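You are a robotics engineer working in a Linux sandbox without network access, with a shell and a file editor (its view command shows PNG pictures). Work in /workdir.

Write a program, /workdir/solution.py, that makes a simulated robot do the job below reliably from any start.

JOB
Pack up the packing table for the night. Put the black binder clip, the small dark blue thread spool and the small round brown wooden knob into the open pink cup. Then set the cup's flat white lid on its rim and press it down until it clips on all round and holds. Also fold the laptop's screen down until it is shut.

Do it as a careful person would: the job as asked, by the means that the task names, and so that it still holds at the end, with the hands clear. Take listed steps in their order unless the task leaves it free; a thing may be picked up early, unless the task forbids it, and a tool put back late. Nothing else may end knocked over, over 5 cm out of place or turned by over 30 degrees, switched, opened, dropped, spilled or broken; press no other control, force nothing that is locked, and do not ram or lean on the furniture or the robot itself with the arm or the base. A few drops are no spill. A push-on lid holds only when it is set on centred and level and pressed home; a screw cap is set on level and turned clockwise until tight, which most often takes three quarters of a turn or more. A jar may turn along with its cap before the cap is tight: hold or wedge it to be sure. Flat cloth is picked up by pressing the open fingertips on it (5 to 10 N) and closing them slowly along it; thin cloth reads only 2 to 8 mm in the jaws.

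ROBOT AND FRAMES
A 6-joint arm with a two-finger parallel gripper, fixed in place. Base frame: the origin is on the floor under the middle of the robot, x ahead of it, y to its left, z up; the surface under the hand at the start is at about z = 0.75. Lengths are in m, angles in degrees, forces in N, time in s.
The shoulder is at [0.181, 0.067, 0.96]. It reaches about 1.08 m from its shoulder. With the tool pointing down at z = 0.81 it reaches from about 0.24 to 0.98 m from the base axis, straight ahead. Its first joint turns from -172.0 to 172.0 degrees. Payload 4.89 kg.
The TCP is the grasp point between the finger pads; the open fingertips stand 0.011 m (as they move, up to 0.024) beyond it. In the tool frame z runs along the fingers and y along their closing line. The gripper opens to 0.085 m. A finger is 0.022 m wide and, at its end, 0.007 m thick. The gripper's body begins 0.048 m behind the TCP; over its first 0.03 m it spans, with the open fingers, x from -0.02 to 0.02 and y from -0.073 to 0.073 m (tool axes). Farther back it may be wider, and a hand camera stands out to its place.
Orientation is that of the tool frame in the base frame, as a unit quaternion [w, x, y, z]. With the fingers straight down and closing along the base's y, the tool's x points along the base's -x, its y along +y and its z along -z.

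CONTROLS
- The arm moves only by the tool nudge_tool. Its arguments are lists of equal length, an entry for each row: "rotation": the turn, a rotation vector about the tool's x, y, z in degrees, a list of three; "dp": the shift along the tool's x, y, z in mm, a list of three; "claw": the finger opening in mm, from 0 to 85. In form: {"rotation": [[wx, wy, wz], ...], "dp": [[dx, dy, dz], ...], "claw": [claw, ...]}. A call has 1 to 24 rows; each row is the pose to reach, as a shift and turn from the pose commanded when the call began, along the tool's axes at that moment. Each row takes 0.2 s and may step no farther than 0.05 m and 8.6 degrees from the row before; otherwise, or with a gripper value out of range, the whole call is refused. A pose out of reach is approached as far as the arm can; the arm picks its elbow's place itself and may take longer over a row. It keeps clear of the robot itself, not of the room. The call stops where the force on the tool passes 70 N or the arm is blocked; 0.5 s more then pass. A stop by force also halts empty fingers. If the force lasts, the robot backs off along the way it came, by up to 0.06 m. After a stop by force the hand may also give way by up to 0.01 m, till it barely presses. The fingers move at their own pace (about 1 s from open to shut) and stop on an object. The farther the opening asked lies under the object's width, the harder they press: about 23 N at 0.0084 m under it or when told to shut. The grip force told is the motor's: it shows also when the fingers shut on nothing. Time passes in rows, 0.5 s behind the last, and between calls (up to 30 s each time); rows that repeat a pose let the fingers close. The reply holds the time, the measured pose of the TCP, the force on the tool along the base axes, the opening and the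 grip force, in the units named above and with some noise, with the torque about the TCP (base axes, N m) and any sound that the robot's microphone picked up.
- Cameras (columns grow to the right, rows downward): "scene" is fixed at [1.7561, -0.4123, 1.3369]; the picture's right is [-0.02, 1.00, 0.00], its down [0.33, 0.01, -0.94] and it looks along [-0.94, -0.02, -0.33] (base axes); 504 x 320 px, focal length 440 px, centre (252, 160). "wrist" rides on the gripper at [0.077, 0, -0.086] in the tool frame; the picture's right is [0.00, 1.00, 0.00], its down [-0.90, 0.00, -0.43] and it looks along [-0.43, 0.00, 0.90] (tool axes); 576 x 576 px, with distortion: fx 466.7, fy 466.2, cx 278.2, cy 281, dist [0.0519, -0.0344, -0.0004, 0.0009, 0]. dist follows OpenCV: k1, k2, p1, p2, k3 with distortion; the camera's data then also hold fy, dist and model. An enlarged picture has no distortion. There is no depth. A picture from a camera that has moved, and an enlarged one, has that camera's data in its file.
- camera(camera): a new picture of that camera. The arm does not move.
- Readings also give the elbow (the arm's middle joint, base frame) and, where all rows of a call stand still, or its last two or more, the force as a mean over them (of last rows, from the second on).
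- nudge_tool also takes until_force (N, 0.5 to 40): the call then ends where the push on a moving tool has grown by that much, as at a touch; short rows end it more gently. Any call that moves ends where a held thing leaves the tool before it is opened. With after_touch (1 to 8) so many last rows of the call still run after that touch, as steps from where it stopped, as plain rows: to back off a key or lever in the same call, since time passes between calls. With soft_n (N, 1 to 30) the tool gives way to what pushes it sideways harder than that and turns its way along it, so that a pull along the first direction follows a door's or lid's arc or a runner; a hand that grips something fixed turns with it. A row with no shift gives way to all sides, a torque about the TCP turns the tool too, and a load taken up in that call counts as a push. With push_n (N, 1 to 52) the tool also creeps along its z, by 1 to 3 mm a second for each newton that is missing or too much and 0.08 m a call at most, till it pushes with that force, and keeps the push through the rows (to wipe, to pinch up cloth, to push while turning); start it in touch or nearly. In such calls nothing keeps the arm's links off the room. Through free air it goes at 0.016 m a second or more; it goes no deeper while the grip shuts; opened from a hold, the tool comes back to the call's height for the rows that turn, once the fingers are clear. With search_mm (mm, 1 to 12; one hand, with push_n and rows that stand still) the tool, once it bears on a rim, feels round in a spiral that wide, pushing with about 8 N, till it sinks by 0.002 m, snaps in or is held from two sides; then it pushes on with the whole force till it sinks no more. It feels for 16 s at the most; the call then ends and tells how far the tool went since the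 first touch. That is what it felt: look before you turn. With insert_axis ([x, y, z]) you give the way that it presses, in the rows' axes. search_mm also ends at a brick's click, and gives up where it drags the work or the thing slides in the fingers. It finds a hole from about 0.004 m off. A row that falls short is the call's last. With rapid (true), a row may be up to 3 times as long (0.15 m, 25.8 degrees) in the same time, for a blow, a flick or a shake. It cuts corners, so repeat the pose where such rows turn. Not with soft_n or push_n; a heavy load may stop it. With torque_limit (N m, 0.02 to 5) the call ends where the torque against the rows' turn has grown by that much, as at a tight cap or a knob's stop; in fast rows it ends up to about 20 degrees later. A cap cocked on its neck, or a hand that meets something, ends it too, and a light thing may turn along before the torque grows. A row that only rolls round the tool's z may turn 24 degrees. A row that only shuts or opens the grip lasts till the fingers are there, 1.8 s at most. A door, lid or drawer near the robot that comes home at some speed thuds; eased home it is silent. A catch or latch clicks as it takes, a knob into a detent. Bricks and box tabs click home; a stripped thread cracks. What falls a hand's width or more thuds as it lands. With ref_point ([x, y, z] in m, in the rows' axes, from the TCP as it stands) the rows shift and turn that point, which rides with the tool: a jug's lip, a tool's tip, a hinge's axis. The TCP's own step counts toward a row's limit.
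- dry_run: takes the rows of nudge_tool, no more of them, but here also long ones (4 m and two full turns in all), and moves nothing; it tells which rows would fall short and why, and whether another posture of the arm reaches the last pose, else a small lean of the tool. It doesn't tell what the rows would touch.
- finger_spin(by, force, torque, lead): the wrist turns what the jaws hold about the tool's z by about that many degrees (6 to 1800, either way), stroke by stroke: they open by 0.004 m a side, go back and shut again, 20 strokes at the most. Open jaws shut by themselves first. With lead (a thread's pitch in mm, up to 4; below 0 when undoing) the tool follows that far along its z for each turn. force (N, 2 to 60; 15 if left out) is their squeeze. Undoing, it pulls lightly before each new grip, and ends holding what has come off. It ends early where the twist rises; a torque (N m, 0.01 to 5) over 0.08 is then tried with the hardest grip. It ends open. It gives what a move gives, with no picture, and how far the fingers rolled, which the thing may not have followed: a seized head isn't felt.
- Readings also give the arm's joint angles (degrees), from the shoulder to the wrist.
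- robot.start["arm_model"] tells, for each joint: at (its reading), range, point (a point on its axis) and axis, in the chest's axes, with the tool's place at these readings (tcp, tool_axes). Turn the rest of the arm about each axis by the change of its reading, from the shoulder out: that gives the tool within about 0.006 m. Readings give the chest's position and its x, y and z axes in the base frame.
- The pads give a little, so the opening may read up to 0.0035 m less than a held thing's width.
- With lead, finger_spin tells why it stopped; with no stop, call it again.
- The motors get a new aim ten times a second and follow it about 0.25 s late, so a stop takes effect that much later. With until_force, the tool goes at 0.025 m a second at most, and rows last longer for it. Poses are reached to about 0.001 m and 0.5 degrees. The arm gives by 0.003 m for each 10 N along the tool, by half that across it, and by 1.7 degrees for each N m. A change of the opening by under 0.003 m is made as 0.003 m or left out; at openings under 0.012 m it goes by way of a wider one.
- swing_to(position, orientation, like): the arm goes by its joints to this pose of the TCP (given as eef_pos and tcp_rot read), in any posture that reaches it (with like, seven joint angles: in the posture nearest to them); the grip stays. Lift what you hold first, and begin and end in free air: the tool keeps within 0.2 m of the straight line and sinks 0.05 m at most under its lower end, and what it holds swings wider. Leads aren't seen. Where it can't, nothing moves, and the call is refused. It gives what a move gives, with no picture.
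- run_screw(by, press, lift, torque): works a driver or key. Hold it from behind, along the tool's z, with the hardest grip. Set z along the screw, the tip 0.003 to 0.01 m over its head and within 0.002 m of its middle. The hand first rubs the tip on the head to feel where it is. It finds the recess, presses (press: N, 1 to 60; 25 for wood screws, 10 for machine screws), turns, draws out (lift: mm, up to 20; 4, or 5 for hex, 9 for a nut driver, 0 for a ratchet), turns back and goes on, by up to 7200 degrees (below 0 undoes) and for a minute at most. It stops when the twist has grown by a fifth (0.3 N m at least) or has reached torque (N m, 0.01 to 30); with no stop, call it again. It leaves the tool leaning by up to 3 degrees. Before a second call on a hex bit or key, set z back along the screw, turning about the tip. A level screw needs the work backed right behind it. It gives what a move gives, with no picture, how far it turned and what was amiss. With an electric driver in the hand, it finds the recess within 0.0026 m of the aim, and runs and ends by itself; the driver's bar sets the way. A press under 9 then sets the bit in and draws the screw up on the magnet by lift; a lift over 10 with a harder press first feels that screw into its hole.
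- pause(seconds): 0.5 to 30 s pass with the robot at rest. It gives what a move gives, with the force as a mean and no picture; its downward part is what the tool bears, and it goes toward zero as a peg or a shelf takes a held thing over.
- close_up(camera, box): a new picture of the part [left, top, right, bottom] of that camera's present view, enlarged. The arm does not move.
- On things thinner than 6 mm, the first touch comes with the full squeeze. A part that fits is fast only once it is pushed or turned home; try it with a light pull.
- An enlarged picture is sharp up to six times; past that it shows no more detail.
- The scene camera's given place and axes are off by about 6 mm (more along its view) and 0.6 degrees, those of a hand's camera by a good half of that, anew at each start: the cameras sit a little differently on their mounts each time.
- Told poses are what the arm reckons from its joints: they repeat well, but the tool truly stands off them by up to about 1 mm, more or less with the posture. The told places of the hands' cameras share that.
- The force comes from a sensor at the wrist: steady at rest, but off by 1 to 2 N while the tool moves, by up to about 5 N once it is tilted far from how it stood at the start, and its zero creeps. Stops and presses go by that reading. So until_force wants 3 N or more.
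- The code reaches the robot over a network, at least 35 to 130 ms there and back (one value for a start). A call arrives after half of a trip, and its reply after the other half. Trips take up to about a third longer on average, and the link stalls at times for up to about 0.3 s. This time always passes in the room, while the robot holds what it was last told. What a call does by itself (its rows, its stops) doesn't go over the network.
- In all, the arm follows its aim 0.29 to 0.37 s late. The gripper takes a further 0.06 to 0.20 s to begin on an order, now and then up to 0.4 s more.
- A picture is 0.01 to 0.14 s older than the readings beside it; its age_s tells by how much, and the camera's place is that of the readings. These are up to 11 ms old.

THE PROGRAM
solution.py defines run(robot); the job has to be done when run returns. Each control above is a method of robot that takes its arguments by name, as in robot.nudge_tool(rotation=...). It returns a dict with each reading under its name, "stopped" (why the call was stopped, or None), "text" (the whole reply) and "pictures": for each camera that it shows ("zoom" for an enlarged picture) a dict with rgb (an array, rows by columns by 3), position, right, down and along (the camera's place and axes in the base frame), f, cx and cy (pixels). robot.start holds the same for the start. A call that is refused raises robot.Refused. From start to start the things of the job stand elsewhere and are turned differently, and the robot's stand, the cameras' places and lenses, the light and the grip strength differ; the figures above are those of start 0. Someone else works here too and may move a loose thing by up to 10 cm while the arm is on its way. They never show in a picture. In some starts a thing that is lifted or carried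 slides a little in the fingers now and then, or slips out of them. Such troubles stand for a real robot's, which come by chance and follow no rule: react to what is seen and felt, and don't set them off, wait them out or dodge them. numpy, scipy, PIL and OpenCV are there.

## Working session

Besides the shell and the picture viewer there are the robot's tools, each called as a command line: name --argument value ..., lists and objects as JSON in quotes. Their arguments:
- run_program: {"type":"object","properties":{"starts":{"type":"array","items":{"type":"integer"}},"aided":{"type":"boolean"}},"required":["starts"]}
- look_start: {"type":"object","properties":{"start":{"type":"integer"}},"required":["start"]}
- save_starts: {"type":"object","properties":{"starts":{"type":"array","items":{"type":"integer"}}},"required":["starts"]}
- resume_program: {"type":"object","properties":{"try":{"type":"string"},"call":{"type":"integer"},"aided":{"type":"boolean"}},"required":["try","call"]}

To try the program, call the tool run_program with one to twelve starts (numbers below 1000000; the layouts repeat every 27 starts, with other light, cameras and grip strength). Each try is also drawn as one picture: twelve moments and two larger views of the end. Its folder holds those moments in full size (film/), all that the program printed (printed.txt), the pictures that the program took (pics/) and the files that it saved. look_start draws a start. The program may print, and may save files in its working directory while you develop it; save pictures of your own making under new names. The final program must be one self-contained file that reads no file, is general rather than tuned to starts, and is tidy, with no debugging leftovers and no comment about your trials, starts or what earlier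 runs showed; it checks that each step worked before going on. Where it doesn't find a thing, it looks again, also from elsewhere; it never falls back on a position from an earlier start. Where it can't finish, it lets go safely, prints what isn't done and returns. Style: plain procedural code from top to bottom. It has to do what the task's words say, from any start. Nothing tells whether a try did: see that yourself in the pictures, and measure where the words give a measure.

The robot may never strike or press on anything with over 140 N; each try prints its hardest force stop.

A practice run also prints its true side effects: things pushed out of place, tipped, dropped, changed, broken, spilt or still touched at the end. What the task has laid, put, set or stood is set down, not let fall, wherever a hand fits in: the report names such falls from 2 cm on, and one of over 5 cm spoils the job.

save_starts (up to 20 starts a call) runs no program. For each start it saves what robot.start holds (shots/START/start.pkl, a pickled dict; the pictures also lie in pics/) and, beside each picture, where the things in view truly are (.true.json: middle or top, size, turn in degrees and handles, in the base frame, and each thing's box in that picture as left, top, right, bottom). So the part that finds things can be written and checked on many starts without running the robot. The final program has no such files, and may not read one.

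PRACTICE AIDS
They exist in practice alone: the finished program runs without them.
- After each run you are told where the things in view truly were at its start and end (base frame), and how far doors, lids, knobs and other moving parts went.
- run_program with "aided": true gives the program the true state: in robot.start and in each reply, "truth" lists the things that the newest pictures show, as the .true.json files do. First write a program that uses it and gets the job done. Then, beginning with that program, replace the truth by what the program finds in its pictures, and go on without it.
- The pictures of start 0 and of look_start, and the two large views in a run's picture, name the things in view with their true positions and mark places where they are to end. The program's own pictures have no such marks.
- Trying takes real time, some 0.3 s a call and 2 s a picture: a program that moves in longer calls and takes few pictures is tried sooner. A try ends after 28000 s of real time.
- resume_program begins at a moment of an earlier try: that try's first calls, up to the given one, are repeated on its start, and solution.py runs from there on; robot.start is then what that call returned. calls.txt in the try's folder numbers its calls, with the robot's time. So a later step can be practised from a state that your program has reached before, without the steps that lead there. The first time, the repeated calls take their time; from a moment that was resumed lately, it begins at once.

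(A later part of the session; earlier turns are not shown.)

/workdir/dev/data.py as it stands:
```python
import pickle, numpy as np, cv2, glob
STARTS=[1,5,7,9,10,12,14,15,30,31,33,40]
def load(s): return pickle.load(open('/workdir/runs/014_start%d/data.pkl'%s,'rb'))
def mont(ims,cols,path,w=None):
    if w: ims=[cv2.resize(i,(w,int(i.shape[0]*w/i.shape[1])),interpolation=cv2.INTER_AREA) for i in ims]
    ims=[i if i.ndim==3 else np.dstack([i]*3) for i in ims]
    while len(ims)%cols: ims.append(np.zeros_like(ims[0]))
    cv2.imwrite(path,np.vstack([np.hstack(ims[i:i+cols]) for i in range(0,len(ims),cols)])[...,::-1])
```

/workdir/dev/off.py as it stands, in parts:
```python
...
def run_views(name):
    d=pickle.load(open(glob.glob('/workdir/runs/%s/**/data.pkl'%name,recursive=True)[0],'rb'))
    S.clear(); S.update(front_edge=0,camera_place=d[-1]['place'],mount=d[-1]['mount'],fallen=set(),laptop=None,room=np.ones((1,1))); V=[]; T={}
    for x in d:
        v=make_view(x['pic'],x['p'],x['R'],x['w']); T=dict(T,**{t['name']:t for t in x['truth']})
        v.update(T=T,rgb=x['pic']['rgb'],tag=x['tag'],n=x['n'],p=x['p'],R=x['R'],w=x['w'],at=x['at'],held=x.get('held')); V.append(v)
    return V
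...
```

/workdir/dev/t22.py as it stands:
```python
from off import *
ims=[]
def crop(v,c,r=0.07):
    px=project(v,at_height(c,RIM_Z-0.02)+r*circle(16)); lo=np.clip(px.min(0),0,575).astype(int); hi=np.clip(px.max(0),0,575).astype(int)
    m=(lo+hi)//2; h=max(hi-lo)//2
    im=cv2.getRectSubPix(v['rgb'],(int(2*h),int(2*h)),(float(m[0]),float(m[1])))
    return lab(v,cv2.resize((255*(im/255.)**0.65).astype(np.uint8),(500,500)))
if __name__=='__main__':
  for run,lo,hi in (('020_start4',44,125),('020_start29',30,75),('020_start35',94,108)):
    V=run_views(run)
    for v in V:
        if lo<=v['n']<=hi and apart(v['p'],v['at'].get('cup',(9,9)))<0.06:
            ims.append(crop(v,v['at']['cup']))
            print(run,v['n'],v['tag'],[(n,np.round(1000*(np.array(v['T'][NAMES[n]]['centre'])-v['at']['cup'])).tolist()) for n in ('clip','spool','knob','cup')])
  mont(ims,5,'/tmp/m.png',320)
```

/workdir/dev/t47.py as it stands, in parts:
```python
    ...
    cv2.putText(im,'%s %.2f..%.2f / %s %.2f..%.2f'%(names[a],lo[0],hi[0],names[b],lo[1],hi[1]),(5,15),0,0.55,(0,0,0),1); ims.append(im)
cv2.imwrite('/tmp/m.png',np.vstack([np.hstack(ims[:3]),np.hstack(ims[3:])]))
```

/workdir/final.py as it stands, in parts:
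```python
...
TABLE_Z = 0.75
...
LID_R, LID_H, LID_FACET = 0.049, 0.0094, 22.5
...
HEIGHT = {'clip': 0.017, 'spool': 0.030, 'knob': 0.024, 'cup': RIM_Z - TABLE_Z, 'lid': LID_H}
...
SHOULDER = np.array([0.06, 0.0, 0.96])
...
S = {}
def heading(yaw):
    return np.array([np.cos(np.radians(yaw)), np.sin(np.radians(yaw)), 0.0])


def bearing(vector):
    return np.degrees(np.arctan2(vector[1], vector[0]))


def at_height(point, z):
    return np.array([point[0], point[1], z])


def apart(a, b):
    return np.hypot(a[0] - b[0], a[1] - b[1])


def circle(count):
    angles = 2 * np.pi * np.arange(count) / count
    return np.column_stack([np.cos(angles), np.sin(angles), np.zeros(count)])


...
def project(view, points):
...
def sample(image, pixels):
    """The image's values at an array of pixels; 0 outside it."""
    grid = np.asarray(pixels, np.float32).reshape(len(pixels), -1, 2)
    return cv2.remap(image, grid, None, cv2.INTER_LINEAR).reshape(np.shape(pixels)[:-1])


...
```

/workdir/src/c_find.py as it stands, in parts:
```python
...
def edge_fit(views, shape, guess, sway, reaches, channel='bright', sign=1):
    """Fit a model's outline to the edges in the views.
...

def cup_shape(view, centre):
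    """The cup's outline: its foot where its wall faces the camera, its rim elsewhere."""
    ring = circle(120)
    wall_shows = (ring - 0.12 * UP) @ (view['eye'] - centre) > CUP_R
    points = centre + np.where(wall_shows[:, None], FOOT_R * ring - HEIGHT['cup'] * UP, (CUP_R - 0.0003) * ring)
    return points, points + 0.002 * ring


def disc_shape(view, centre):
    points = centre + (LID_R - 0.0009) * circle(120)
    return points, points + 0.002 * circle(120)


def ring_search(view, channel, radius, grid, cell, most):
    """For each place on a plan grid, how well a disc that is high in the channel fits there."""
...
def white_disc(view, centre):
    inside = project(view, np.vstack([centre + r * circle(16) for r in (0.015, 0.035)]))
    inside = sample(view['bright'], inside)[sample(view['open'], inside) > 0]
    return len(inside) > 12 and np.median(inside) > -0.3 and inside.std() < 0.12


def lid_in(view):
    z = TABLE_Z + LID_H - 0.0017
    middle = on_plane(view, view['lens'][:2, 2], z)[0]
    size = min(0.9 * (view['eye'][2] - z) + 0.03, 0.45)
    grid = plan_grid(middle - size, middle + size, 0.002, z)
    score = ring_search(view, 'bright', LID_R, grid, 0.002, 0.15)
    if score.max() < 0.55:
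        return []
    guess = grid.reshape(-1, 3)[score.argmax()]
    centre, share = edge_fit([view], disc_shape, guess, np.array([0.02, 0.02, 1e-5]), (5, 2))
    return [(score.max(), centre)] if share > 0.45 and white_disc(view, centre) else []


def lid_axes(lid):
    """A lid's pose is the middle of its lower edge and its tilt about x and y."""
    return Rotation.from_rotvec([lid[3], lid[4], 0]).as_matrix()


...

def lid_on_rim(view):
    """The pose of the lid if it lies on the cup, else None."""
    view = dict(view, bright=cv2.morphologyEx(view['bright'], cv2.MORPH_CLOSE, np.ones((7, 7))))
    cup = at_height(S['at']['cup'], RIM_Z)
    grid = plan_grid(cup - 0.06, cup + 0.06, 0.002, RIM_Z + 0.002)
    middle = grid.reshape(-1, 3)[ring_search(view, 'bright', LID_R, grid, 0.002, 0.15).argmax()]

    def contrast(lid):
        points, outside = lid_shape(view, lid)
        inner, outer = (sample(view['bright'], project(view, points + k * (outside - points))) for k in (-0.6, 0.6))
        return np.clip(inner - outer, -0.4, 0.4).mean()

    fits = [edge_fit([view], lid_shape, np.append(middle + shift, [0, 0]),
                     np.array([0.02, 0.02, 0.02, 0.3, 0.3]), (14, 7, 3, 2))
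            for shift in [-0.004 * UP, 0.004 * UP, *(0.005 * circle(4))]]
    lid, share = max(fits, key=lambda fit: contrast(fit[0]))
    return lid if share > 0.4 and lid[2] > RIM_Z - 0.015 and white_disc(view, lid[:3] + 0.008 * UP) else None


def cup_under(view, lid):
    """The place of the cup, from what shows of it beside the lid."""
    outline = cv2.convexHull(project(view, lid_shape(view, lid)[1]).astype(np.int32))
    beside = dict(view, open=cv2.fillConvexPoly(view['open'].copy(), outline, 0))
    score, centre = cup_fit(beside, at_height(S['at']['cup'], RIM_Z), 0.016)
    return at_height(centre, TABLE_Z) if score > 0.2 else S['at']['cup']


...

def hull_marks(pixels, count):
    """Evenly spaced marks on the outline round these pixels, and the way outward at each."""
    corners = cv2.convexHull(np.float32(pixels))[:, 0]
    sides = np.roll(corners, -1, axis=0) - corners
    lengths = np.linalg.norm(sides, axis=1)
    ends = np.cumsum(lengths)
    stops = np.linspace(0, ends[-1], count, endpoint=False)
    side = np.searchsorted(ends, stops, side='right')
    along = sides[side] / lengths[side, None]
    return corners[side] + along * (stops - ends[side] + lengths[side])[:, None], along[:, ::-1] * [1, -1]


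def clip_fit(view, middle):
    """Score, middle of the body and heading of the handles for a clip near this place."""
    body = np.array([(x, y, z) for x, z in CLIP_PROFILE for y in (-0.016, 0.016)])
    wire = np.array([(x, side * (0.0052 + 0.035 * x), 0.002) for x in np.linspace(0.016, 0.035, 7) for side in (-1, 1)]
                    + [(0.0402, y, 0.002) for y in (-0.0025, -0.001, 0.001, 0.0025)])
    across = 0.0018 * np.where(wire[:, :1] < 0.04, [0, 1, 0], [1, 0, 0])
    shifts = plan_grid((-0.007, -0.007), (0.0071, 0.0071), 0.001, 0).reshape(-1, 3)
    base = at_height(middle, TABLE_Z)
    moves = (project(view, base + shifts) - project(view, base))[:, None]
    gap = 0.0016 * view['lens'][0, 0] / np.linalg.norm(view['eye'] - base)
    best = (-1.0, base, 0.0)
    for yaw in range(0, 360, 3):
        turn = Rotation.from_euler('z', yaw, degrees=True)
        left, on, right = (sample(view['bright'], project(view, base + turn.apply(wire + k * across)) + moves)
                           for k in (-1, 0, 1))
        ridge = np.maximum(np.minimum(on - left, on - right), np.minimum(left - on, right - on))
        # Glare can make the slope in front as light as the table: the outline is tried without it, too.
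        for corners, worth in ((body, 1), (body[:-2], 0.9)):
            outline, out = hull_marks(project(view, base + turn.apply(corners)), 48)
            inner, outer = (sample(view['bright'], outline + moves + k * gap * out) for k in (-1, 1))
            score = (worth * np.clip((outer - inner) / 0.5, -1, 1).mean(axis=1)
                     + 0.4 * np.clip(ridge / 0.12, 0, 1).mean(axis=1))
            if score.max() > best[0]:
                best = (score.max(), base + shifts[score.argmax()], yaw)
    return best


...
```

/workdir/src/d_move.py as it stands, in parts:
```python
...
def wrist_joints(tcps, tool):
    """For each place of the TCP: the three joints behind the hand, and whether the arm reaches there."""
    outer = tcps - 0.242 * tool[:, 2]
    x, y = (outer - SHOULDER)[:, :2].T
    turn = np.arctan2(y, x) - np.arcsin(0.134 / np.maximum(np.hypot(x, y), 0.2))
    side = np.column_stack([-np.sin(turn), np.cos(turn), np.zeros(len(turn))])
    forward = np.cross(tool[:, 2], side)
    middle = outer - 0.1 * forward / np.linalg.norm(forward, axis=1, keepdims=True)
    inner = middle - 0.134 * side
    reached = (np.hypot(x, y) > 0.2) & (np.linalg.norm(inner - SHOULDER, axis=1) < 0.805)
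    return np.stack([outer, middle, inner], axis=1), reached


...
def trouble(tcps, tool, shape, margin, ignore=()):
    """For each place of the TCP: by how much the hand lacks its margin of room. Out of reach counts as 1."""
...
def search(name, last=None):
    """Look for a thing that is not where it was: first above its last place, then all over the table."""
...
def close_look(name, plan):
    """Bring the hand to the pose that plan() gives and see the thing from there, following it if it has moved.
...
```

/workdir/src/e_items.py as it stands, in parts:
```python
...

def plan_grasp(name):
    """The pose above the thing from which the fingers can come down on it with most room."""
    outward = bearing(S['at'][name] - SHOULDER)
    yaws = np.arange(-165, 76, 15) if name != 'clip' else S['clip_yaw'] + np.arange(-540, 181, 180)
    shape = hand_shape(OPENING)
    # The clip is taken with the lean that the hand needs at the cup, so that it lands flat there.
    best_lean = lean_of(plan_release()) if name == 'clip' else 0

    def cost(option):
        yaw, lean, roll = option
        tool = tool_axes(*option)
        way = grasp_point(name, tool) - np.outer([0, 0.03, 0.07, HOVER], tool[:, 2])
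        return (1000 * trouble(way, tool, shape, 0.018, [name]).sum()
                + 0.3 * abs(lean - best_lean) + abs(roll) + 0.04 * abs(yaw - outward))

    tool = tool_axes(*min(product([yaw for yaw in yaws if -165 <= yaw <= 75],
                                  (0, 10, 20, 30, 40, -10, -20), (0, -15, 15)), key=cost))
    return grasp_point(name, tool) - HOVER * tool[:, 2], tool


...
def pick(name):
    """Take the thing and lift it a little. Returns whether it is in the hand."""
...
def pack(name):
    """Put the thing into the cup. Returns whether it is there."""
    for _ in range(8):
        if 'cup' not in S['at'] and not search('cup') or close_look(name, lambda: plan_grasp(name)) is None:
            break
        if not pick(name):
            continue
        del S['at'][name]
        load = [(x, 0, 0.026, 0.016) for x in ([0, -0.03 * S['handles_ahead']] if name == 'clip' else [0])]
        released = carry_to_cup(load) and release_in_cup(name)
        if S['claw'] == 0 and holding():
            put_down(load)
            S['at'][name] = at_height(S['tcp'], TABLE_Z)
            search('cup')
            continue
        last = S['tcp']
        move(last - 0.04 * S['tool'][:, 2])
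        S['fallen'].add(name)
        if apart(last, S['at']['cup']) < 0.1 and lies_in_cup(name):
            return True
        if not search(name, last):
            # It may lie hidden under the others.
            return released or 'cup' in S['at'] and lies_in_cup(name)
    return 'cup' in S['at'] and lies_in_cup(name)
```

```bash
cd /workdir && python - <<'EOF'
p='/workdir/src/d_move.py'; s=open(p).read()
s=s.replace('''    reached = (np.hypot(x, y) > 0.2) & (np.linalg.norm(inner - SHOULDER, axis=1) < 0.805)
''','''    span = np.linalg.norm(inner - SHOULDER, axis=1)
    reached = (np.hypot(x, y) > 0.21) & (span > 0.165) & (span < 0.805)
''')
open(p,'w').write(s)
p='/workdir/src/e_items.py'; s=open(p).read()
s=s.replace('''def plan_grasp(name):
    """The pose above the thing from which the fingers can come down on it with most room."""
''','''def plan_grasp(name, failed):
    """The pose above the thing from which the fingers can come down with most room, unlike the failed ones."""
''')
s=s.replace('''        return (1000 * trouble(way, tool, shape, 0.018, [name]).sum()
''','''        alike = sum(max(15 - np.degrees(Rotation.from_matrix(old.T @ tool).magnitude()), 0) for old in failed)
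        return (1000 * trouble(way, tool, shape, 0.018, [name]).sum() + alike
''')
s=s.replace('''    for _ in range(8):
        if 'cup' not in S['at'] and not search('cup') or close_look(name, lambda: plan_grasp(name)) is None:
            break
        if not pick(name):
            continue
''','''    failed = []
    for _ in range(10):
        if 'cup' not in S['at'] and not search('cup') or close_look(name, lambda: plan_grasp(name, failed)) is None:
            break
        if not pick(name):
            failed.append(S['tool'])
            continue
''')
open(p,'w').write(s)

p='/workdir/src/c_find.py'; s=open(p).read()
s=s.replace('''def disc_shape(view, centre):
    points = centre + (LID_R - 0.0009) * circle(120)
    return points, points + 0.002 * circle(120)


''','')
a=s.index("def lid_in(view):"); b=s.index("def lid_axes(lid):"); lid_in=s[a:b]; s=s[:a]+s[b:]
lid_in=lid_in.replace('''    guess = grid.reshape(-1, 3)[score.argmax()]
    centre, share = edge_fit([view], disc_shape, guess, np.array([0.02, 0.02, 1e-5]), (5, 2))
    return [(score.max(), centre)] if share > 0.45 and white_disc(view, centre) else []
''','''    guess = np.append(at_height(grid.reshape(-1, 3)[score.argmax()], TABLE_Z), [0, 0])
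    lid, share = edge_fit([view], lid_shape, guess, np.array([0.02, 0.02, 0.001, 1e-5, 1e-5]), (5, 2))
    return [(score.max(), lid[:3])] if share > 0.45 and white_disc(view, at_height(lid, z)) else []
''')
s=s.replace("def lid_on_rim(view):",lid_in+"def lid_on_rim(view):")
open(p,'w').write(s)
EOF
cd dev; grep -n "disc_shape" ../src/*.py; for sw in 0.001 0.005; do sed -i -E "s/np.array\(\[0.02, 0.02, 0.00[0-9]+, 1e-5, 1e-5\]\)/np.array([0.02, 0.02, $sw, 1e-5, 1e-5])/" ../src/c_find.py; python t37.py lid 020 024 031; done
```

```text
lid close 22 hit 22 score p5 1.00 err med 0.6 p95 1.1 max 1.1
   bad:
lid far 132 hit 132 score p5 1.00 err med 1.1 p95 6.2 max 10.7
   false:
lid close 22 hit 22 score p5 1.00 err med 0.6 p95 1.1 max 1.1
   bad:
lid far 132 hit 132 score p5 1.00 err med 1.1 p95 6.1 max 10.7
   false:
```

```bash
cd /workdir && python - <<'EOF'
p='/workdir/src/c_find.py'; s=open(p).read()
s=s.replace('''    lid, share = edge_fit([view], lid_shape, guess, np.array([0.02, 0.02, 0.005, 1e-5, 1e-5]), (5, 2))
''','''    # From near by, its size in the picture tells its distance better than the table's height does.
    rise = 0.005 if np.linalg.norm(view['eye'] - guess[:3]) < 0.3 else 1e-5
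    lid, share = edge_fit([view], lid_shape, guess, np.array([0.02, 0.02, rise, 1e-5, 1e-5]), (5, 2))
''')
open(p,'w').write(s)
EOF
cd dev; python t37.py lid 020 024 031; cat x_lean.py; cat mkstate.py; cat x_step.py; sed -n 1,200p /workdir/runs/031_start37/printed.txt | cut -c1-200 | tail -50
```

```text
lid close 22 hit 22 score p5 1.00 err med 0.6 p95 1.1 max 1.1
   bad:
lid far 132 hit 132 score p5 1.00 err med 1.0 p95 3.1 max 4.4
   false:
def _state():
    r=S['robot']._r.camera(camera='wrist'); _D['T'].update({t['name']:t for t in r['truth']})
    L=_D['T']['lid']; c=np.array(_D['T']['dessert cup']['centre']); d=np.array(L['centre'])-at_height(c,0.75)
    return L,c,d,'[r%.0f a%.0f z%.0f t%d]'%(1000*np.hypot(*d[:2]),bearing(d),1000*d[2],L['tilt'])
def _see():
    _D['tag']='close_cup'; S['claw']=85.0; travel(*above_seat()); v=look(); _D['tag']=None
    return v
def _sweep(c,d,h,rad):
    out=heading(bearing(d)); side=np.cross(UP,out)
    if side[0]<0: side=-side
    if c[0]>0.5: side=-side
    tool=tool_axes(bearing(-out),4); mid=at_height(c,TABLE_Z+h)+rad*out-tip_length(0)*tool[:,2]
    S['claw']=0.0; travel(at_height(mid-0.075*side,0.89),tool); jaws(0)
    move(mid-0.075*side,tool,0.01,until_force=4); move(mid+0.03*side,tool,0.008,until_force=4); move(at_height(S['tcp']-0.01*side,0.89),tool,0.02)
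def _run(robot):
    S.clear()
    S.update(robot=robot, claw=85.0, mount=np.zeros(8), at={}, fallen=set(), laptop=None, room=np.ones((1, 1)), handles_ahead=1,facet=LID_FACET/2)
    note(robot.start)
    S['camera_place'] = S['tool'].T @ (np.array(robot.start['pictures']['wrist']['position']) - S['tcp'])
    survey(); close_look('cup',above_seat); c0=S['at']['cup']
    for dist,h,rad in ((0.08,0.035,0.075),(0.065,0.055,0.068),(0.055,0.035,0.075),(0.07,0.015,0.085),(0.088,0.055,0.068)):
        for k in range(4):
            L,c,d,txt=_state(); S['at']['lid']=at_height(L['centre'],TABLE_Z); S['at']['cup']=at_height(c,TABLE_Z)
            S['claw']=85.0; travel(*plan_lid_grip(L['yaw']+11.25))
            if pick_lid(): break
        if not holding_lid(): print('no lid'); return
        S['at'].pop('lid'); tool=plan_seat(); seat=seat_point(tool); a=ahead_of(tool)
        move(at_height(S['tcp'],seat[2]+0.012),None,0.02); move(seat-0.125*a+0.012*UP,tool,0.02); move(seat-dist*a+0.003*UP,tool,0.02)
        jaws(0.085); move(S['tcp']-0.01*a,None,0.005); move(S['tcp']+0.06*UP,None,0.02)
        _see(); L,c,d,txt=_state(); out='drop %.0f h %.0f: %s'%(1000*dist,1000*h,txt)
        for n in range(2):
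            if not 10<L['tilt']<100: break
            _sweep(c,d,h,rad); _see(); L,c,d,txt=_state(); out+=' -> '+txt+' cup %.0f'%(1000*apart(c,c0))
        print(out)
        if L['tilt']>3 or d[2]>0.02: return
pick_lid=[c.cell_contents for c in pick_lid.__closure__ if getattr(c.cell_contents,'__name__','')=='pick_lid'][0]
"""mkstate.py run n -> dev/state.py with the program's state at picture n"""
from off import *
from t30 import restore
import base64, zlib
V=restore(sys.argv[1]); v=[v for v in V if v['n']<=int(sys.argv[2])][-1]
st={k:S[k] for k in ('mount','cast','front_edge','laptop','camera_place')}
st.update(room=S['room'].astype(np.float16),at=v['at'],fallen=set(),handles_ahead=1,facet=LID_FACET/2,claw=85.0)
open('/workdir/dev/state.py','w').write('''
import base64, zlib
def _restore(robot):
    S.clear(); S.update(pickle.loads(zlib.decompress(base64.b64decode(%r))),robot=robot); S['room']=S['room'].astype(float); note(robot.start)
def _lid(tag):
    r=S['robot']._r.camera(camera='wrist'); T={t['name']:t for t in r['truth']}; _D['T'].update(T); T=_D['T']
    L=T['lid']; c=np.array(T['dessert cup']['centre']); d=np.array(L['centre'])-at_height(c,0.75)
    print(tag,np.round(1000*d).astype(int).tolist(),'t',L['tilt'],'cup',c[:2],T['dessert cup']['tilt'],'F',S['force'],np.round(S['tcp'],4))
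'''%base64.b64encode(zlib.compress(pickle.dumps(st))))
def _run(robot):
    _restore(robot); S['claw']=77.0; _lid('start'); print(S['width'],_ang())
    tool=S['tool']; goal=seat_point(tool)-0.004*ahead_of(tool)+0.012*UP; print(goal)
    p=S['tcp']
    for k in range(1,6):
        r=move(p+(goal-p)*k/5,tool,0.03); _lid('step %s w %.4f'%(r and r[:40],S['width']))
found clip:12 spool:5 knob:4 cup:4 lid:4 True
  31 pick clip True [-60, 10, 0] w 0.0321
  39 release_in_cup clip True [-55, 10, 0] w 0.0408
  54 pick spool False [-30, 40, 0] w 0.0576
  ! 60 pick stopped in row 1: the held thing left th  [0.5115, -0.2444, 0.7821] w 0.0
  62 pick spool False [-30, 40, 0] w 0.0585
  68 search spool True [-28, 0, 0] w 0.0852
  78 pick spool True [0, 40, 0] w 0.0255
  ! 79 carry_to_cup stopped in row 8: the held thing left th  [0.4844, -0.3535, 0.8182] w 0.0
  83 search spool True [-40, 0, 0] w 0.0852
  90 pick spool True [-30, 20, 0] w 0.0249
  98 release_in_cup spool True [-55, 10, 0] w 0.0333
  109 pick knob True [-60, 0, 0] w 0.0264
  116 release_in_cup knob True [-55, 8, 0] w 0.0348
lid None
  129 search lid True [-57, 0, 0] w 0.0852
  135 search lid True [-57, 0, 0] w 0.0852
  141 search lid True [-57, 0, 0] w 0.0852
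  ! 152 pick_lid stopped in row 3: the held thing left th  [0.454, -0.6056, 0.786] w 0.0747
  155 pick_lid False [-56, 8, 0] w 0.0852
  161 search lid True [-57, 0, 0] w 0.0852
  172 pick_lid True [-56, 8, 0] w 0.0852
  ! 174 seat_lid stopped in row 5: the held thing left th  [0.5666, -0.712, 0.8482] w 0.0753
lid None
  222 search lid False [-90, 0, 0] w 0.0852
  240 swing_screen True [-77, -1, -12] w 0.0447
Not done: lid on
t 417.2 cpu 34 calls 247 pics 52
```

```bash
cd /workdir && grep -H -A2 -E "(seat_lid|pick_lid) stopped.*held thing" runs/0[123]*/printed.txt | cut -c1-170 | head -60; cd dev; python - <<'EOF'
from off import *
for run in ('031_start37','034_start1','034_start32'):
    V=run_views(run)
    last=None
    for v in V:
        if 'lid' in v['T'] and 'dessert cup' in v['T']:
            L=v['T']['lid']; d=np.array(L['centre'])-at_height(v['T']['dessert cup']['centre'],0.75)
            t='r%.0f a%.0f z%.0f t%d'%(1000*np.hypot(*d[:2]),bearing(d),1000*d[2],L['tilt'])
            if t!=last: print(run,v['n'],v['tag'],t,'cup',v['T']['dessert cup']['centre'],'yaw %.0f'%bearing(-v['R'][:,0]))
            last=t
print(L)
EOF
```

```text
runs/016_start12/printed.txt:  ! 107 seat_lid stopped in row 9: the held thing left th  [0.3632, -0.7333, 0.8447] w 0.0744
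runs/016_start12/printed.txt-touch 0.8139767883178833 -0.09999999999999998
runs/016_start12/printed.txt-pressed 0.7886767883178833 5.4
--
runs/016_start4/printed.txt:  ! 101 pick_lid stopped in row 3: the held thing left th  [0.4019, -0.7035, 0.7844] w 0.0768
runs/016_start4/printed.txt-  104 pick_lid False [-56, 12, 0] w 0.0849
runs/016_start4/printed.txt-  120 pick_lid True [-56, 12, 0] w 0.0849
--
runs/031_start37/printed.txt:  ! 152 pick_lid stopped in row 3: the held thing left th  [0.454, -0.6056, 0.786] w 0.0747
runs/031_start37/printed.txt-  155 pick_lid False [-56, 8, 0] w 0.0852
runs/031_start37/printed.txt-  161 search lid True [-57, 0, 0] w 0.0852
--
runs/031_start37/printed.txt:  ! 174 seat_lid stopped in row 5: the held thing left th  [0.5666, -0.712, 0.8482] w 0.0753
runs/031_start37/printed.txt-lid None
runs/031_start37/printed.txt-  222 search lid False [-90, 0, 0] w 0.0852
031_start37 18 survey r161 a136 z5 t0 cup [0.585, -0.743, 0.785] yaw -130
031_start37 158 close_look r159 a136 z5 t0 cup [0.585, -0.743, 0.785] yaw -56
031_start37 180 close_cup r58 a-51 z44 t57 cup [0.585, -0.743, 0.785] yaw -54
034_start1 12 survey r133 a147 z5 t0 cup [0.532, -0.802, 0.785] yaw -15
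034_start1 45 close_cup r60 a120 z43 t57 cup [0.532, -0.802, 0.785] yaw -59
034_start1 53 close_cup r59 a125 z44 t57 cup [0.532, -0.803, 0.785] yaw -59
034_start32 18 survey r129 a86 z5 t0 cup [0.462, -0.759, 0.785] yaw -130
034_start32 45 close_cup r56 a120 z45 t62 cup [0.462, -0.759, 0.785] yaw -62
034_start32 53 close_cup r59 a48 z45 t59 cup [0.462, -0.759, 0.785] yaw -62
034_start32 61 close_cup r57 a40 z45 t61 cup [0.462, -0.762, 0.785] yaw -62
{'name': 'lid', 'centre': [0.506, -0.725, 0.795], 'size': [0.098, 0.098, 0.01], 'yaw': 132.0, 'tilt': 61, 'foot_top_z': [0.742, 0.848]}
```

```bash
cd /workdir/dev; python - <<'EOF'
from off import *
ims=[]
for run in ('031_start37','034_start1','034_start32'):
    V=run_views(run)
    for v in V:
        if 'lid' in v['T'] and v['T']['lid']['tilt']>20:
            c=np.array(v['T']['dessert cup']['centre']); px=project(v,c)
            if not (0<px[0]<576 and 0<px[1]<576): continue
            h=int(min(0.12*467/np.linalg.norm(v['eye']-c),288))
            im=cv2.resize(cv2.getRectSubPix(v['rgb'],(2*h,2*h),tuple(map(float,px))),(320,320)); cv2.putText(im,'%s:%d'%(run[-7:],v['n']),(3,15),0,0.5,(255,255,0),1); ims.append(im)
while len(ims)%6: ims.append(0*ims[0])
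cv2.imwrite('/tmp/m.png',np.vstack([np.hstack(ims[i:i+6]) for i in range(0,len(ims),6)])[...,::-1])
EOF
```

```text
(no output)
```

View /tmp/m.png

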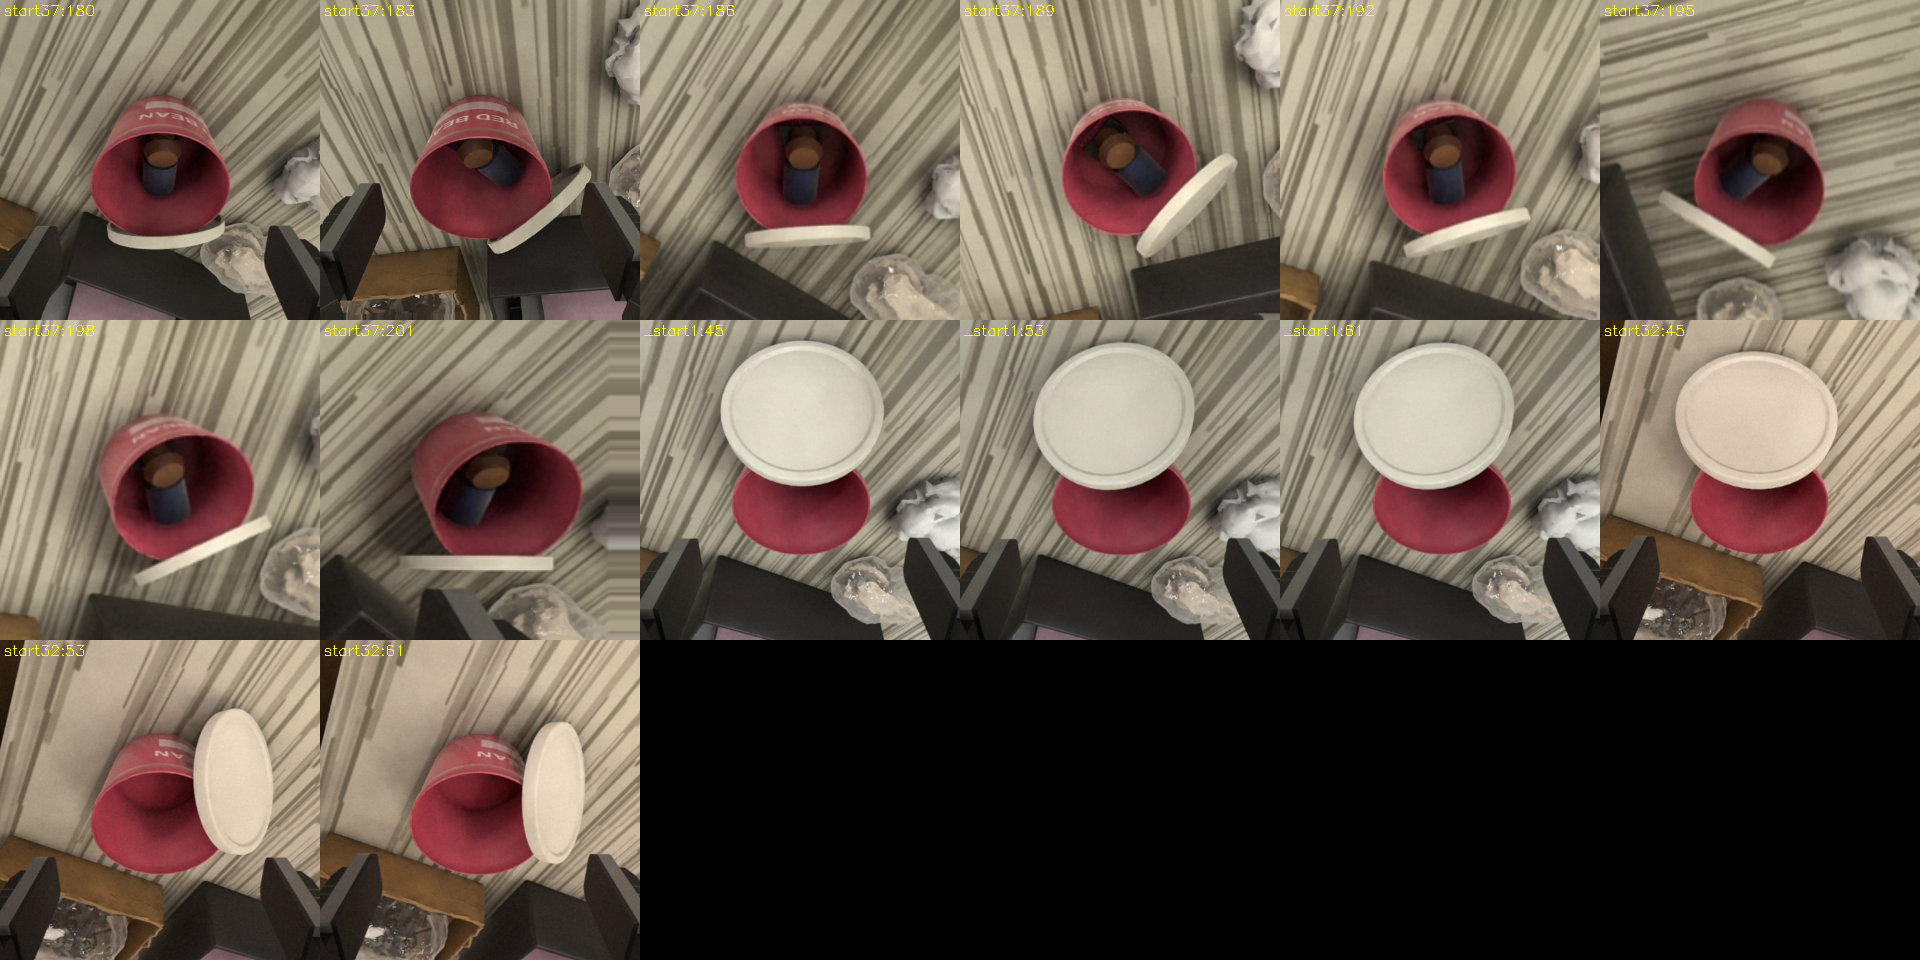

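```bash
cd /workdir && python - <<'EOF'
p='/workdir/src/c_find.py'; s=open(p).read()
a=s.index("def hull_marks("); b=s.index("def clip_fit("); hm=s[a:b]; s=s[:a]+s[b:]
s=s.replace("def cup_shape(view, centre):",hm+"def cup_shape(view, centre):")
s=s.replace("def cup_under(view, lid):",'''def leaning_lid(view):
    """Where the lid's edge stands on the table if it leans against the cup, else None."""
    gap = 0.002 * view['lens'][0, 0] / np.linalg.norm(view['eye'] - S['at']['cup'])
    best = (0.5, None)
    for side, tilt, rest in product(range(0, 360, 4), np.radians(np.arange(42, 80, 3)), (0.033, 0.037, 0.041)):
        axes = Rotation.from_euler('ZY', [np.radians(side), tilt]).as_matrix()
        foot = S['at']['cup'] + (rest + HEIGHT['cup'] / np.tan(tilt)) * heading(side)
        edge = foot + (LID_R - 0.001) * (circle(24) - [1, 0, 0]) @ axes.T
        outline, out = hull_marks(project(view, np.vstack([edge, edge + LID_H * axes[:, 2]])), 48)
        inner, outer = sample(view['bright'], [outline - gap * out, outline + gap * out])
        score = np.mean(np.clip((inner - outer) / 0.25, -1, 1) * sample(view['open'], outline) * (inner > -0.6))
        if score > best[0]:
            best = (score, foot + LID_H / 2 * heading(side))
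    S['dbg'] = best[0]
    return best[1]


def cup_under(view, lid):''')
open(p,'w').write(s)
EOF
cd dev; cat > t48.py <<'EOF'
from off import *
src=open('/workdir/src/c_find.py').read(); exec(src[src.index('def leaning_lid'):src.index('def cup_under')].replace('best = (0.5, None)','best = (0, None)'))
for run in sys.argv[1:]:
    V=run_views(run)
    for v in V:
        if 'lid' not in v['T'] or 'dessert cup' not in v['T'] or v['w']<0.08: continue
        c=at_height(v['T']['dessert cup']['centre'],0.75); px=project(v,c); L=v['T']['lid']
        if not (80<px[0]<500 and 80<px[1]<500) or (L['tilt']<20 and v['tag'] not in('survey','close_cup')): continue
        S['at']={'cup':c}; t0=time.process_time(); f=leaning_lid(v); d=np.array(L['centre'])-c
        rf=np.hypot(*d[:2])+0.049*np.cos(np.radians(L['tilt']))
        print(run,v['n'],v['tag'],'true r%.0f a%.0f z%.0f t%d foot %.0f'%(1000*np.hypot(*d[:2]),bearing(d),1000*d[2],L['tilt'],1000*rf),'-> %.2f'%S['dbg'],'' if f is None else 'a%.0f foot %.0f'%(bearing(f-c),1000*apart(f,c)),'rim',lid_on_rim(v) is not None,'%.1fs'%(time.process_time()-t0))
EOF
python t48.py 031_start37 034_start1 034_start32 031_start38 031_start31
```

```text
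031_start37 21 survey true r161 a136 z5 t0 foot 210 -> 0.25 a156 foot 111 rim False 0.9s
031_start37 24 survey true r161 a136 z5 t0 foot 210 -> 0.15 a104 foot 122 rim False 0.9s
031_start37 123 close_cup true r161 a136 z5 t0 foot 210 -> 0.44 a0 foot 87 rim False 0.9s
031_start37 180 close_cup true r58 a-51 z44 t57 foot 85 -> 0.53 a-52 foot 91 rim False 0.9s
031_start37 183 close_look true r58 a-51 z44 t57 foot 85 -> 0.43 a-48 foot 108 rim False 0.8s
031_start37 186 search true r58 a-51 z44 t57 foot 85 -> 0.93 a-48 foot 81 rim False 0.8s
031_start37 189 search true r58 a-51 z44 t57 foot 85 -> 0.76 a-52 foot 87 rim False 0.9s
031_start37 192 search true r58 a-51 z44 t57 foot 85 -> 0.87 a-48 foot 76 rim False 0.9s
031_start37 195 search true r58 a-51 z44 t57 foot 85 -> 0.93 a-48 foot 86 rim False 0.9s
031_start37 198 search true r58 a-51 z44 t57 foot 85 -> 0.87 a-52 foot 91 rim False 1.0s
031_start37 201 search true r58 a-51 z44 t57 foot 85 -> 0.25 a116 foot 115 rim False 0.9s
034_start1 12 survey true r133 a147 z5 t0 foot 182 -> 0.64 a-4 foot 86 rim False 0.8s
034_start1 15 survey true r133 a147 z5 t0 foot 182 -> 0.58 a4 foot 86 rim False 0.8s
034_start1 21 survey true r133 a147 z5 t0 foot 182 -> 0.32 a-76 foot 122 rim False 0.9s
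034_start1 45 close_cup true r60 a120 z43 t57 foot 87 -> 0.97 a120 foot 86 rim False 0.9s
034_start1 53 close_cup true r59 a125 z44 t57 foot 86 -> 0.82 a124 foot 81 rim False 1.0s
034_start1 61 close_cup true r59 a125 z44 t57 foot 86 -> 0.81 a124 foot 81 rim False 0.8s
034_start32 18 survey true r129 a86 z5 t0 foot 178 -> 0.37 a0 foot 52 rim False 0.9s
034_start32 21 survey true r129 a86 z5 t0 foot 178 -> 0.46 a0 foot 72 rim False 0.8s
034_start32 24 survey true r129 a86 z5 t0 foot 178 -> 0.34 a20 foot 108 rim False 0.8s
034_start32 45 close_cup true r56 a120 z45 t62 foot 79 -> 0.85 a120 foot 76 rim True 0.9s
034_start32 53 close_cup true r59 a48 z45 t59 foot 84 -> 0.57 a52 foot 77 rim False 0.9s
034_start32 61 close_cup true r57 a40 z45 t61 foot 81 -> 0.58 a44 foot 82 rim False 1.1s
031_start38 12 survey true r120 a154 z5 t0 foot 169 -> 0.69 a0 foot 86 rim False 0.9s
031_start38 15 survey true r120 a154 z5 t0 foot 169 -> 0.52 a0 foot 91 rim False 0.8s
031_start38 18 survey true r120 a154 z5 t0 foot 169 -> 0.28 a8 foot 86 rim False 0.8s
031_start38 21 survey true r120 a154 z5 t0 foot 169 -> 0.24 a-144 foot 115 rim False 0.8s
031_start38 24 survey true r120 a154 z5 t0 foot 169 -> 0.26 a4 foot 87 rim False 0.8s
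031_start38 136 close_cup true r119 a156 z5 t0 foot 168 -> 0.38 a-12 foot 122 rim False 0.9s
031_start38 162 close_cup true r0 a0 z69 t0 foot 49 -> 0.45 a8 foot 78 rim True 0.8s
031_start38 173 close_cup true r0 a0 z68 t0 foot 49 -> 0.40 a0 foot 88 rim True 0.8s
031_start31 21 survey true r174 a142 z5 t0 foot 223 -> 0.25 a-92 foot 102 rim False 0.9s
031_start31 121 close_cup true r174 a142 z5 t0 foot 223 -> 0.39 a-84 foot 100 rim False 0.9s
031_start31 147 close_cup true r0 a0 z69 t0 foot 49 -> 0.41 a-12 foot 92 rim True 0.8s
031_start31 162 close_cup true r0 a0 z68 t0 foot 49 -> 0.39 a-20 foot 88 rim True 0.7s
```

```bash
cd /workdir && python - <<'EOF'
p='/workdir/src/c_find.py'; s=open(p).read()
s=s.replace('''    best = (0.5, None)
    for side''','''    bright = without_grain(view)['bright']
    best = (0.5, None)
    for side''')
s=s.replace('''        inner, outer = sample(view['bright'], [outline - gap * out, outline + gap * out])
        score = np.mean(np.clip((inner - outer) / 0.25, -1, 1) * sample(view['open'], outline) * (inner > -0.6))
''','''        inner, outer = sample(bright, [outline - gap * out, outline + gap * out])
        score = np.mean(sample(view['open'], outline) * np.where(inner > -0.6, np.clip((inner - outer) / 0.15, -1, 1), -1))
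''')
s=s.replace('''def lid_on_rim(view):
    """The pose of the lid if it lies on the cup, else None."""
    view = dict(view, bright=cv2.morphologyEx(view['bright'], cv2.MORPH_CLOSE, np.ones((7, 7))))
''','''def without_grain(view):
    return dict(view, bright=cv2.morphologyEx(view['bright'], cv2.MORPH_CLOSE, np.ones((7, 7))))


def lid_on_rim(view):
    """The pose of the lid if it lies on the cup, else None."""
    view = without_grain(view)
''')
open(p,'w').write(s)
EOF
cd dev; sed -i "s/'rim',lid_on_rim(v) is not None/'rim',(lambda l: l is not None and np.round(np.append(1000*(l[:3]-c),np.degrees(l[3:]))).tolist())(lid_on_rim(v)),'flat',len(lid_in(v))/" t48.py; python t48.py 031_start37 034_start1 034_start32 031_start38 031_start31; cat t29.py
```

```text
031_start37 21 survey true r161 a136 z5 t0 foot 210 -> 0.23 a-140 foot 108 rim False flat 1 1.0s
031_start37 24 survey true r161 a136 z5 t0 foot 210 -> 0.12 a116 foot 107 rim False flat 1 0.9s
031_start37 123 close_cup true r161 a136 z5 t0 foot 210 -> 0.23 a100 foot 114 rim False flat 0 0.9s
031_start37 180 close_cup true r58 a-51 z44 t57 foot 85 -> 0.25 a88 foot 115 rim False flat 0 0.9s
031_start37 183 close_look true r58 a-51 z44 t57 foot 85 -> 0.42 a-48 foot 108 rim False flat 0 0.8s
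031_start37 186 search true r58 a-51 z44 t57 foot 85 -> 0.97 a-48 foot 81 rim False flat 0 0.9s
031_start37 189 search true r58 a-51 z44 t57 foot 85 -> 0.86 a-52 foot 87 rim False flat 0 0.9s
031_start37 192 search true r58 a-51 z44 t57 foot 85 -> 0.93 a-48 foot 76 rim False flat 0 0.9s
031_start37 195 search true r58 a-51 z44 t57 foot 85 -> 0.94 a-48 foot 86 rim False flat 0 1.0s
031_start37 198 search true r58 a-51 z44 t57 foot 85 -> 0.90 a-52 foot 91 rim False flat 0 1.0s
031_start37 201 search true r58 a-51 z44 t57 foot 85 -> 0.23 a128 foot 122 rim False flat 0 1.0s
034_start1 12 survey true r133 a147 z5 t0 foot 182 -> 0.49 a-4 foot 86 rim False flat 1 0.9s
034_start1 15 survey true r133 a147 z5 t0 foot 182 -> 0.42 a-4 foot 86 rim False flat 1 0.9s
034_start1 21 survey true r133 a147 z5 t0 foot 182 -> 0.34 a-76 foot 122 rim False flat 1 0.9s
034_start1 45 close_cup true r60 a120 z43 t57 foot 87 -> 1.00 a120 foot 86 rim False flat 0 0.9s
034_start1 53 close_cup true r59 a125 z44 t57 foot 86 -> 0.90 a124 foot 81 rim False flat 0 0.9s
034_start1 61 close_cup true r59 a125 z44 t57 foot 86 -> 0.89 a124 foot 81 rim False flat 0 0.8s
034_start32 18 survey true r129 a86 z5 t0 foot 178 -> 0.32 a176 foot 122 rim False flat 1 1.1s
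034_start32 21 survey true r129 a86 z5 t0 foot 178 -> 0.49 a-84 foot 118 rim False flat 1 1.0s
034_start32 24 survey true r129 a86 z5 t0 foot 178 -> 0.31 a-128 foot 122 rim False flat 1 0.9s
034_start32 45 close_cup true r56 a120 z45 t62 foot 79 -> 0.92 a120 foot 76 rim [-39.0, 57.0, 64.0, 8.0, -13.0] flat 0 0.9s
034_start32 53 close_cup true r59 a48 z45 t59 foot 84 -> 0.57 a52 foot 82 rim False flat 0 0.9s
034_start32 61 close_cup true r57 a40 z45 t61 foot 81 -> 0.59 a44 foot 82 rim False flat 0 0.9s
031_start38 12 survey true r120 a154 z5 t0 foot 169 -> 0.71 a0 foot 86 rim False flat 1 0.9s
031_start38 15 survey true r120 a154 z5 t0 foot 169 -> 0.47 a0 foot 86 rim False flat 1 0.9s
031_start38 18 survey true r120 a154 z5 t0 foot 169 -> 0.24 a44 foot 115 rim False flat 1 0.9s
031_start38 21 survey true r120 a154 z5 t0 foot 169 -> 0.29 a116 foot 115 rim False flat 1 0.9s
031_start38 24 survey true r120 a154 z5 t0 foot 169 -> 0.26 a120 foot 115 rim False flat 1 0.9s
031_start38 136 close_cup true r119 a156 z5 t0 foot 168 -> 0.37 a-68 foot 122 rim False flat 0 0.9s
031_start38 162 close_cup true r0 a0 z69 t0 foot 49 -> 0.44 a8 foot 78 rim [-0.0, -1.0, 64.0, 0.0, -0.0] flat 0 0.8s
031_start38 173 close_cup true r0 a0 z68 t0 foot 49 -> 0.38 a8 foot 78 rim [0.0, -1.0, 63.0, 0.0, -0.0] flat 0 0.8s
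031_start31 21 survey true r174 a142 z5 t0 foot 223 -> 0.32 a-92 foot 102 rim False flat 1 1.1s
031_start31 121 close_cup true r174 a142 z5 t0 foot 223 -> 0.35 a8 foot 122 rim False flat 0 0.9s
031_start31 147 close_cup true r0 a0 z69 t0 foot 49 -> 0.35 a-12 foot 92 rim [0.0, 0.0, 65.0, -0.0, 0.0] flat 0 0.8s
031_start31 162 close_cup true r0 a0 z68 t0 foot 49 -> 0.31 a-16 foot 88 rim [-0.0, 1.0, 63.0, -0.0, 0.0] flat 0 0.8s
import os
from off import *
from t22 import crop
ims=[]; E=[]
for run in [os.path.basename(r) for a in sys.argv[1:] for r in sorted(glob.glob('/workdir/runs/'+a+'*'))]:
    try: V=run_views(run)
    except Exception as e: continue
    for v in V:
        if v['tag']!='close_cup' or 'lid' not in v['T'] or 'cup' not in v['at']: continue
        S['at']=dict(v['at']); c=np.array(v['T']['dessert cup']['centre']); c[2]=0.75; L=v['T']['lid']
        t=time.time(); lid=lid_on_rim(v); t=time.time()-t
        on=L['centre'][2]>0.81
        if lid is None:
            bad=on; msg='none'
        else:
            e=1000*(lid[:3]+0.0047*lid_axes(lid)[:,2]-L['centre']); tl=np.degrees(np.hypot(*lid[3:])); E.append([*e,tl-L['tilt']])
            bad=not on or np.hypot(*e[:2])>2.5 or abs(tl-L['tilt'])>1.5; msg='%s tilt %.1f'%(np.round(e,1),tl)
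        if bad:
            print(run,v['n'],np.round(1000*(L['centre']-c)).tolist(),L['tilt'],msg,'%.2f'%t)
            v['rgb']=v['rgb'].copy()
            if lid is not None:
                for p in project(v,lid_shape(v,lid)[0])[::3]: cv2.circle(v['rgb'],tuple(int(x) for x in p),1,(0,200,0),-1)
            ims.append(crop(v,c,0.085))
E=np.array(E); print(len(E),'mean',E.mean(0),'sd',E.std(0),'max',np.abs(E).max(0),t)
if ims: mont(ims[:15],5,'/tmp/m.png',320)
```

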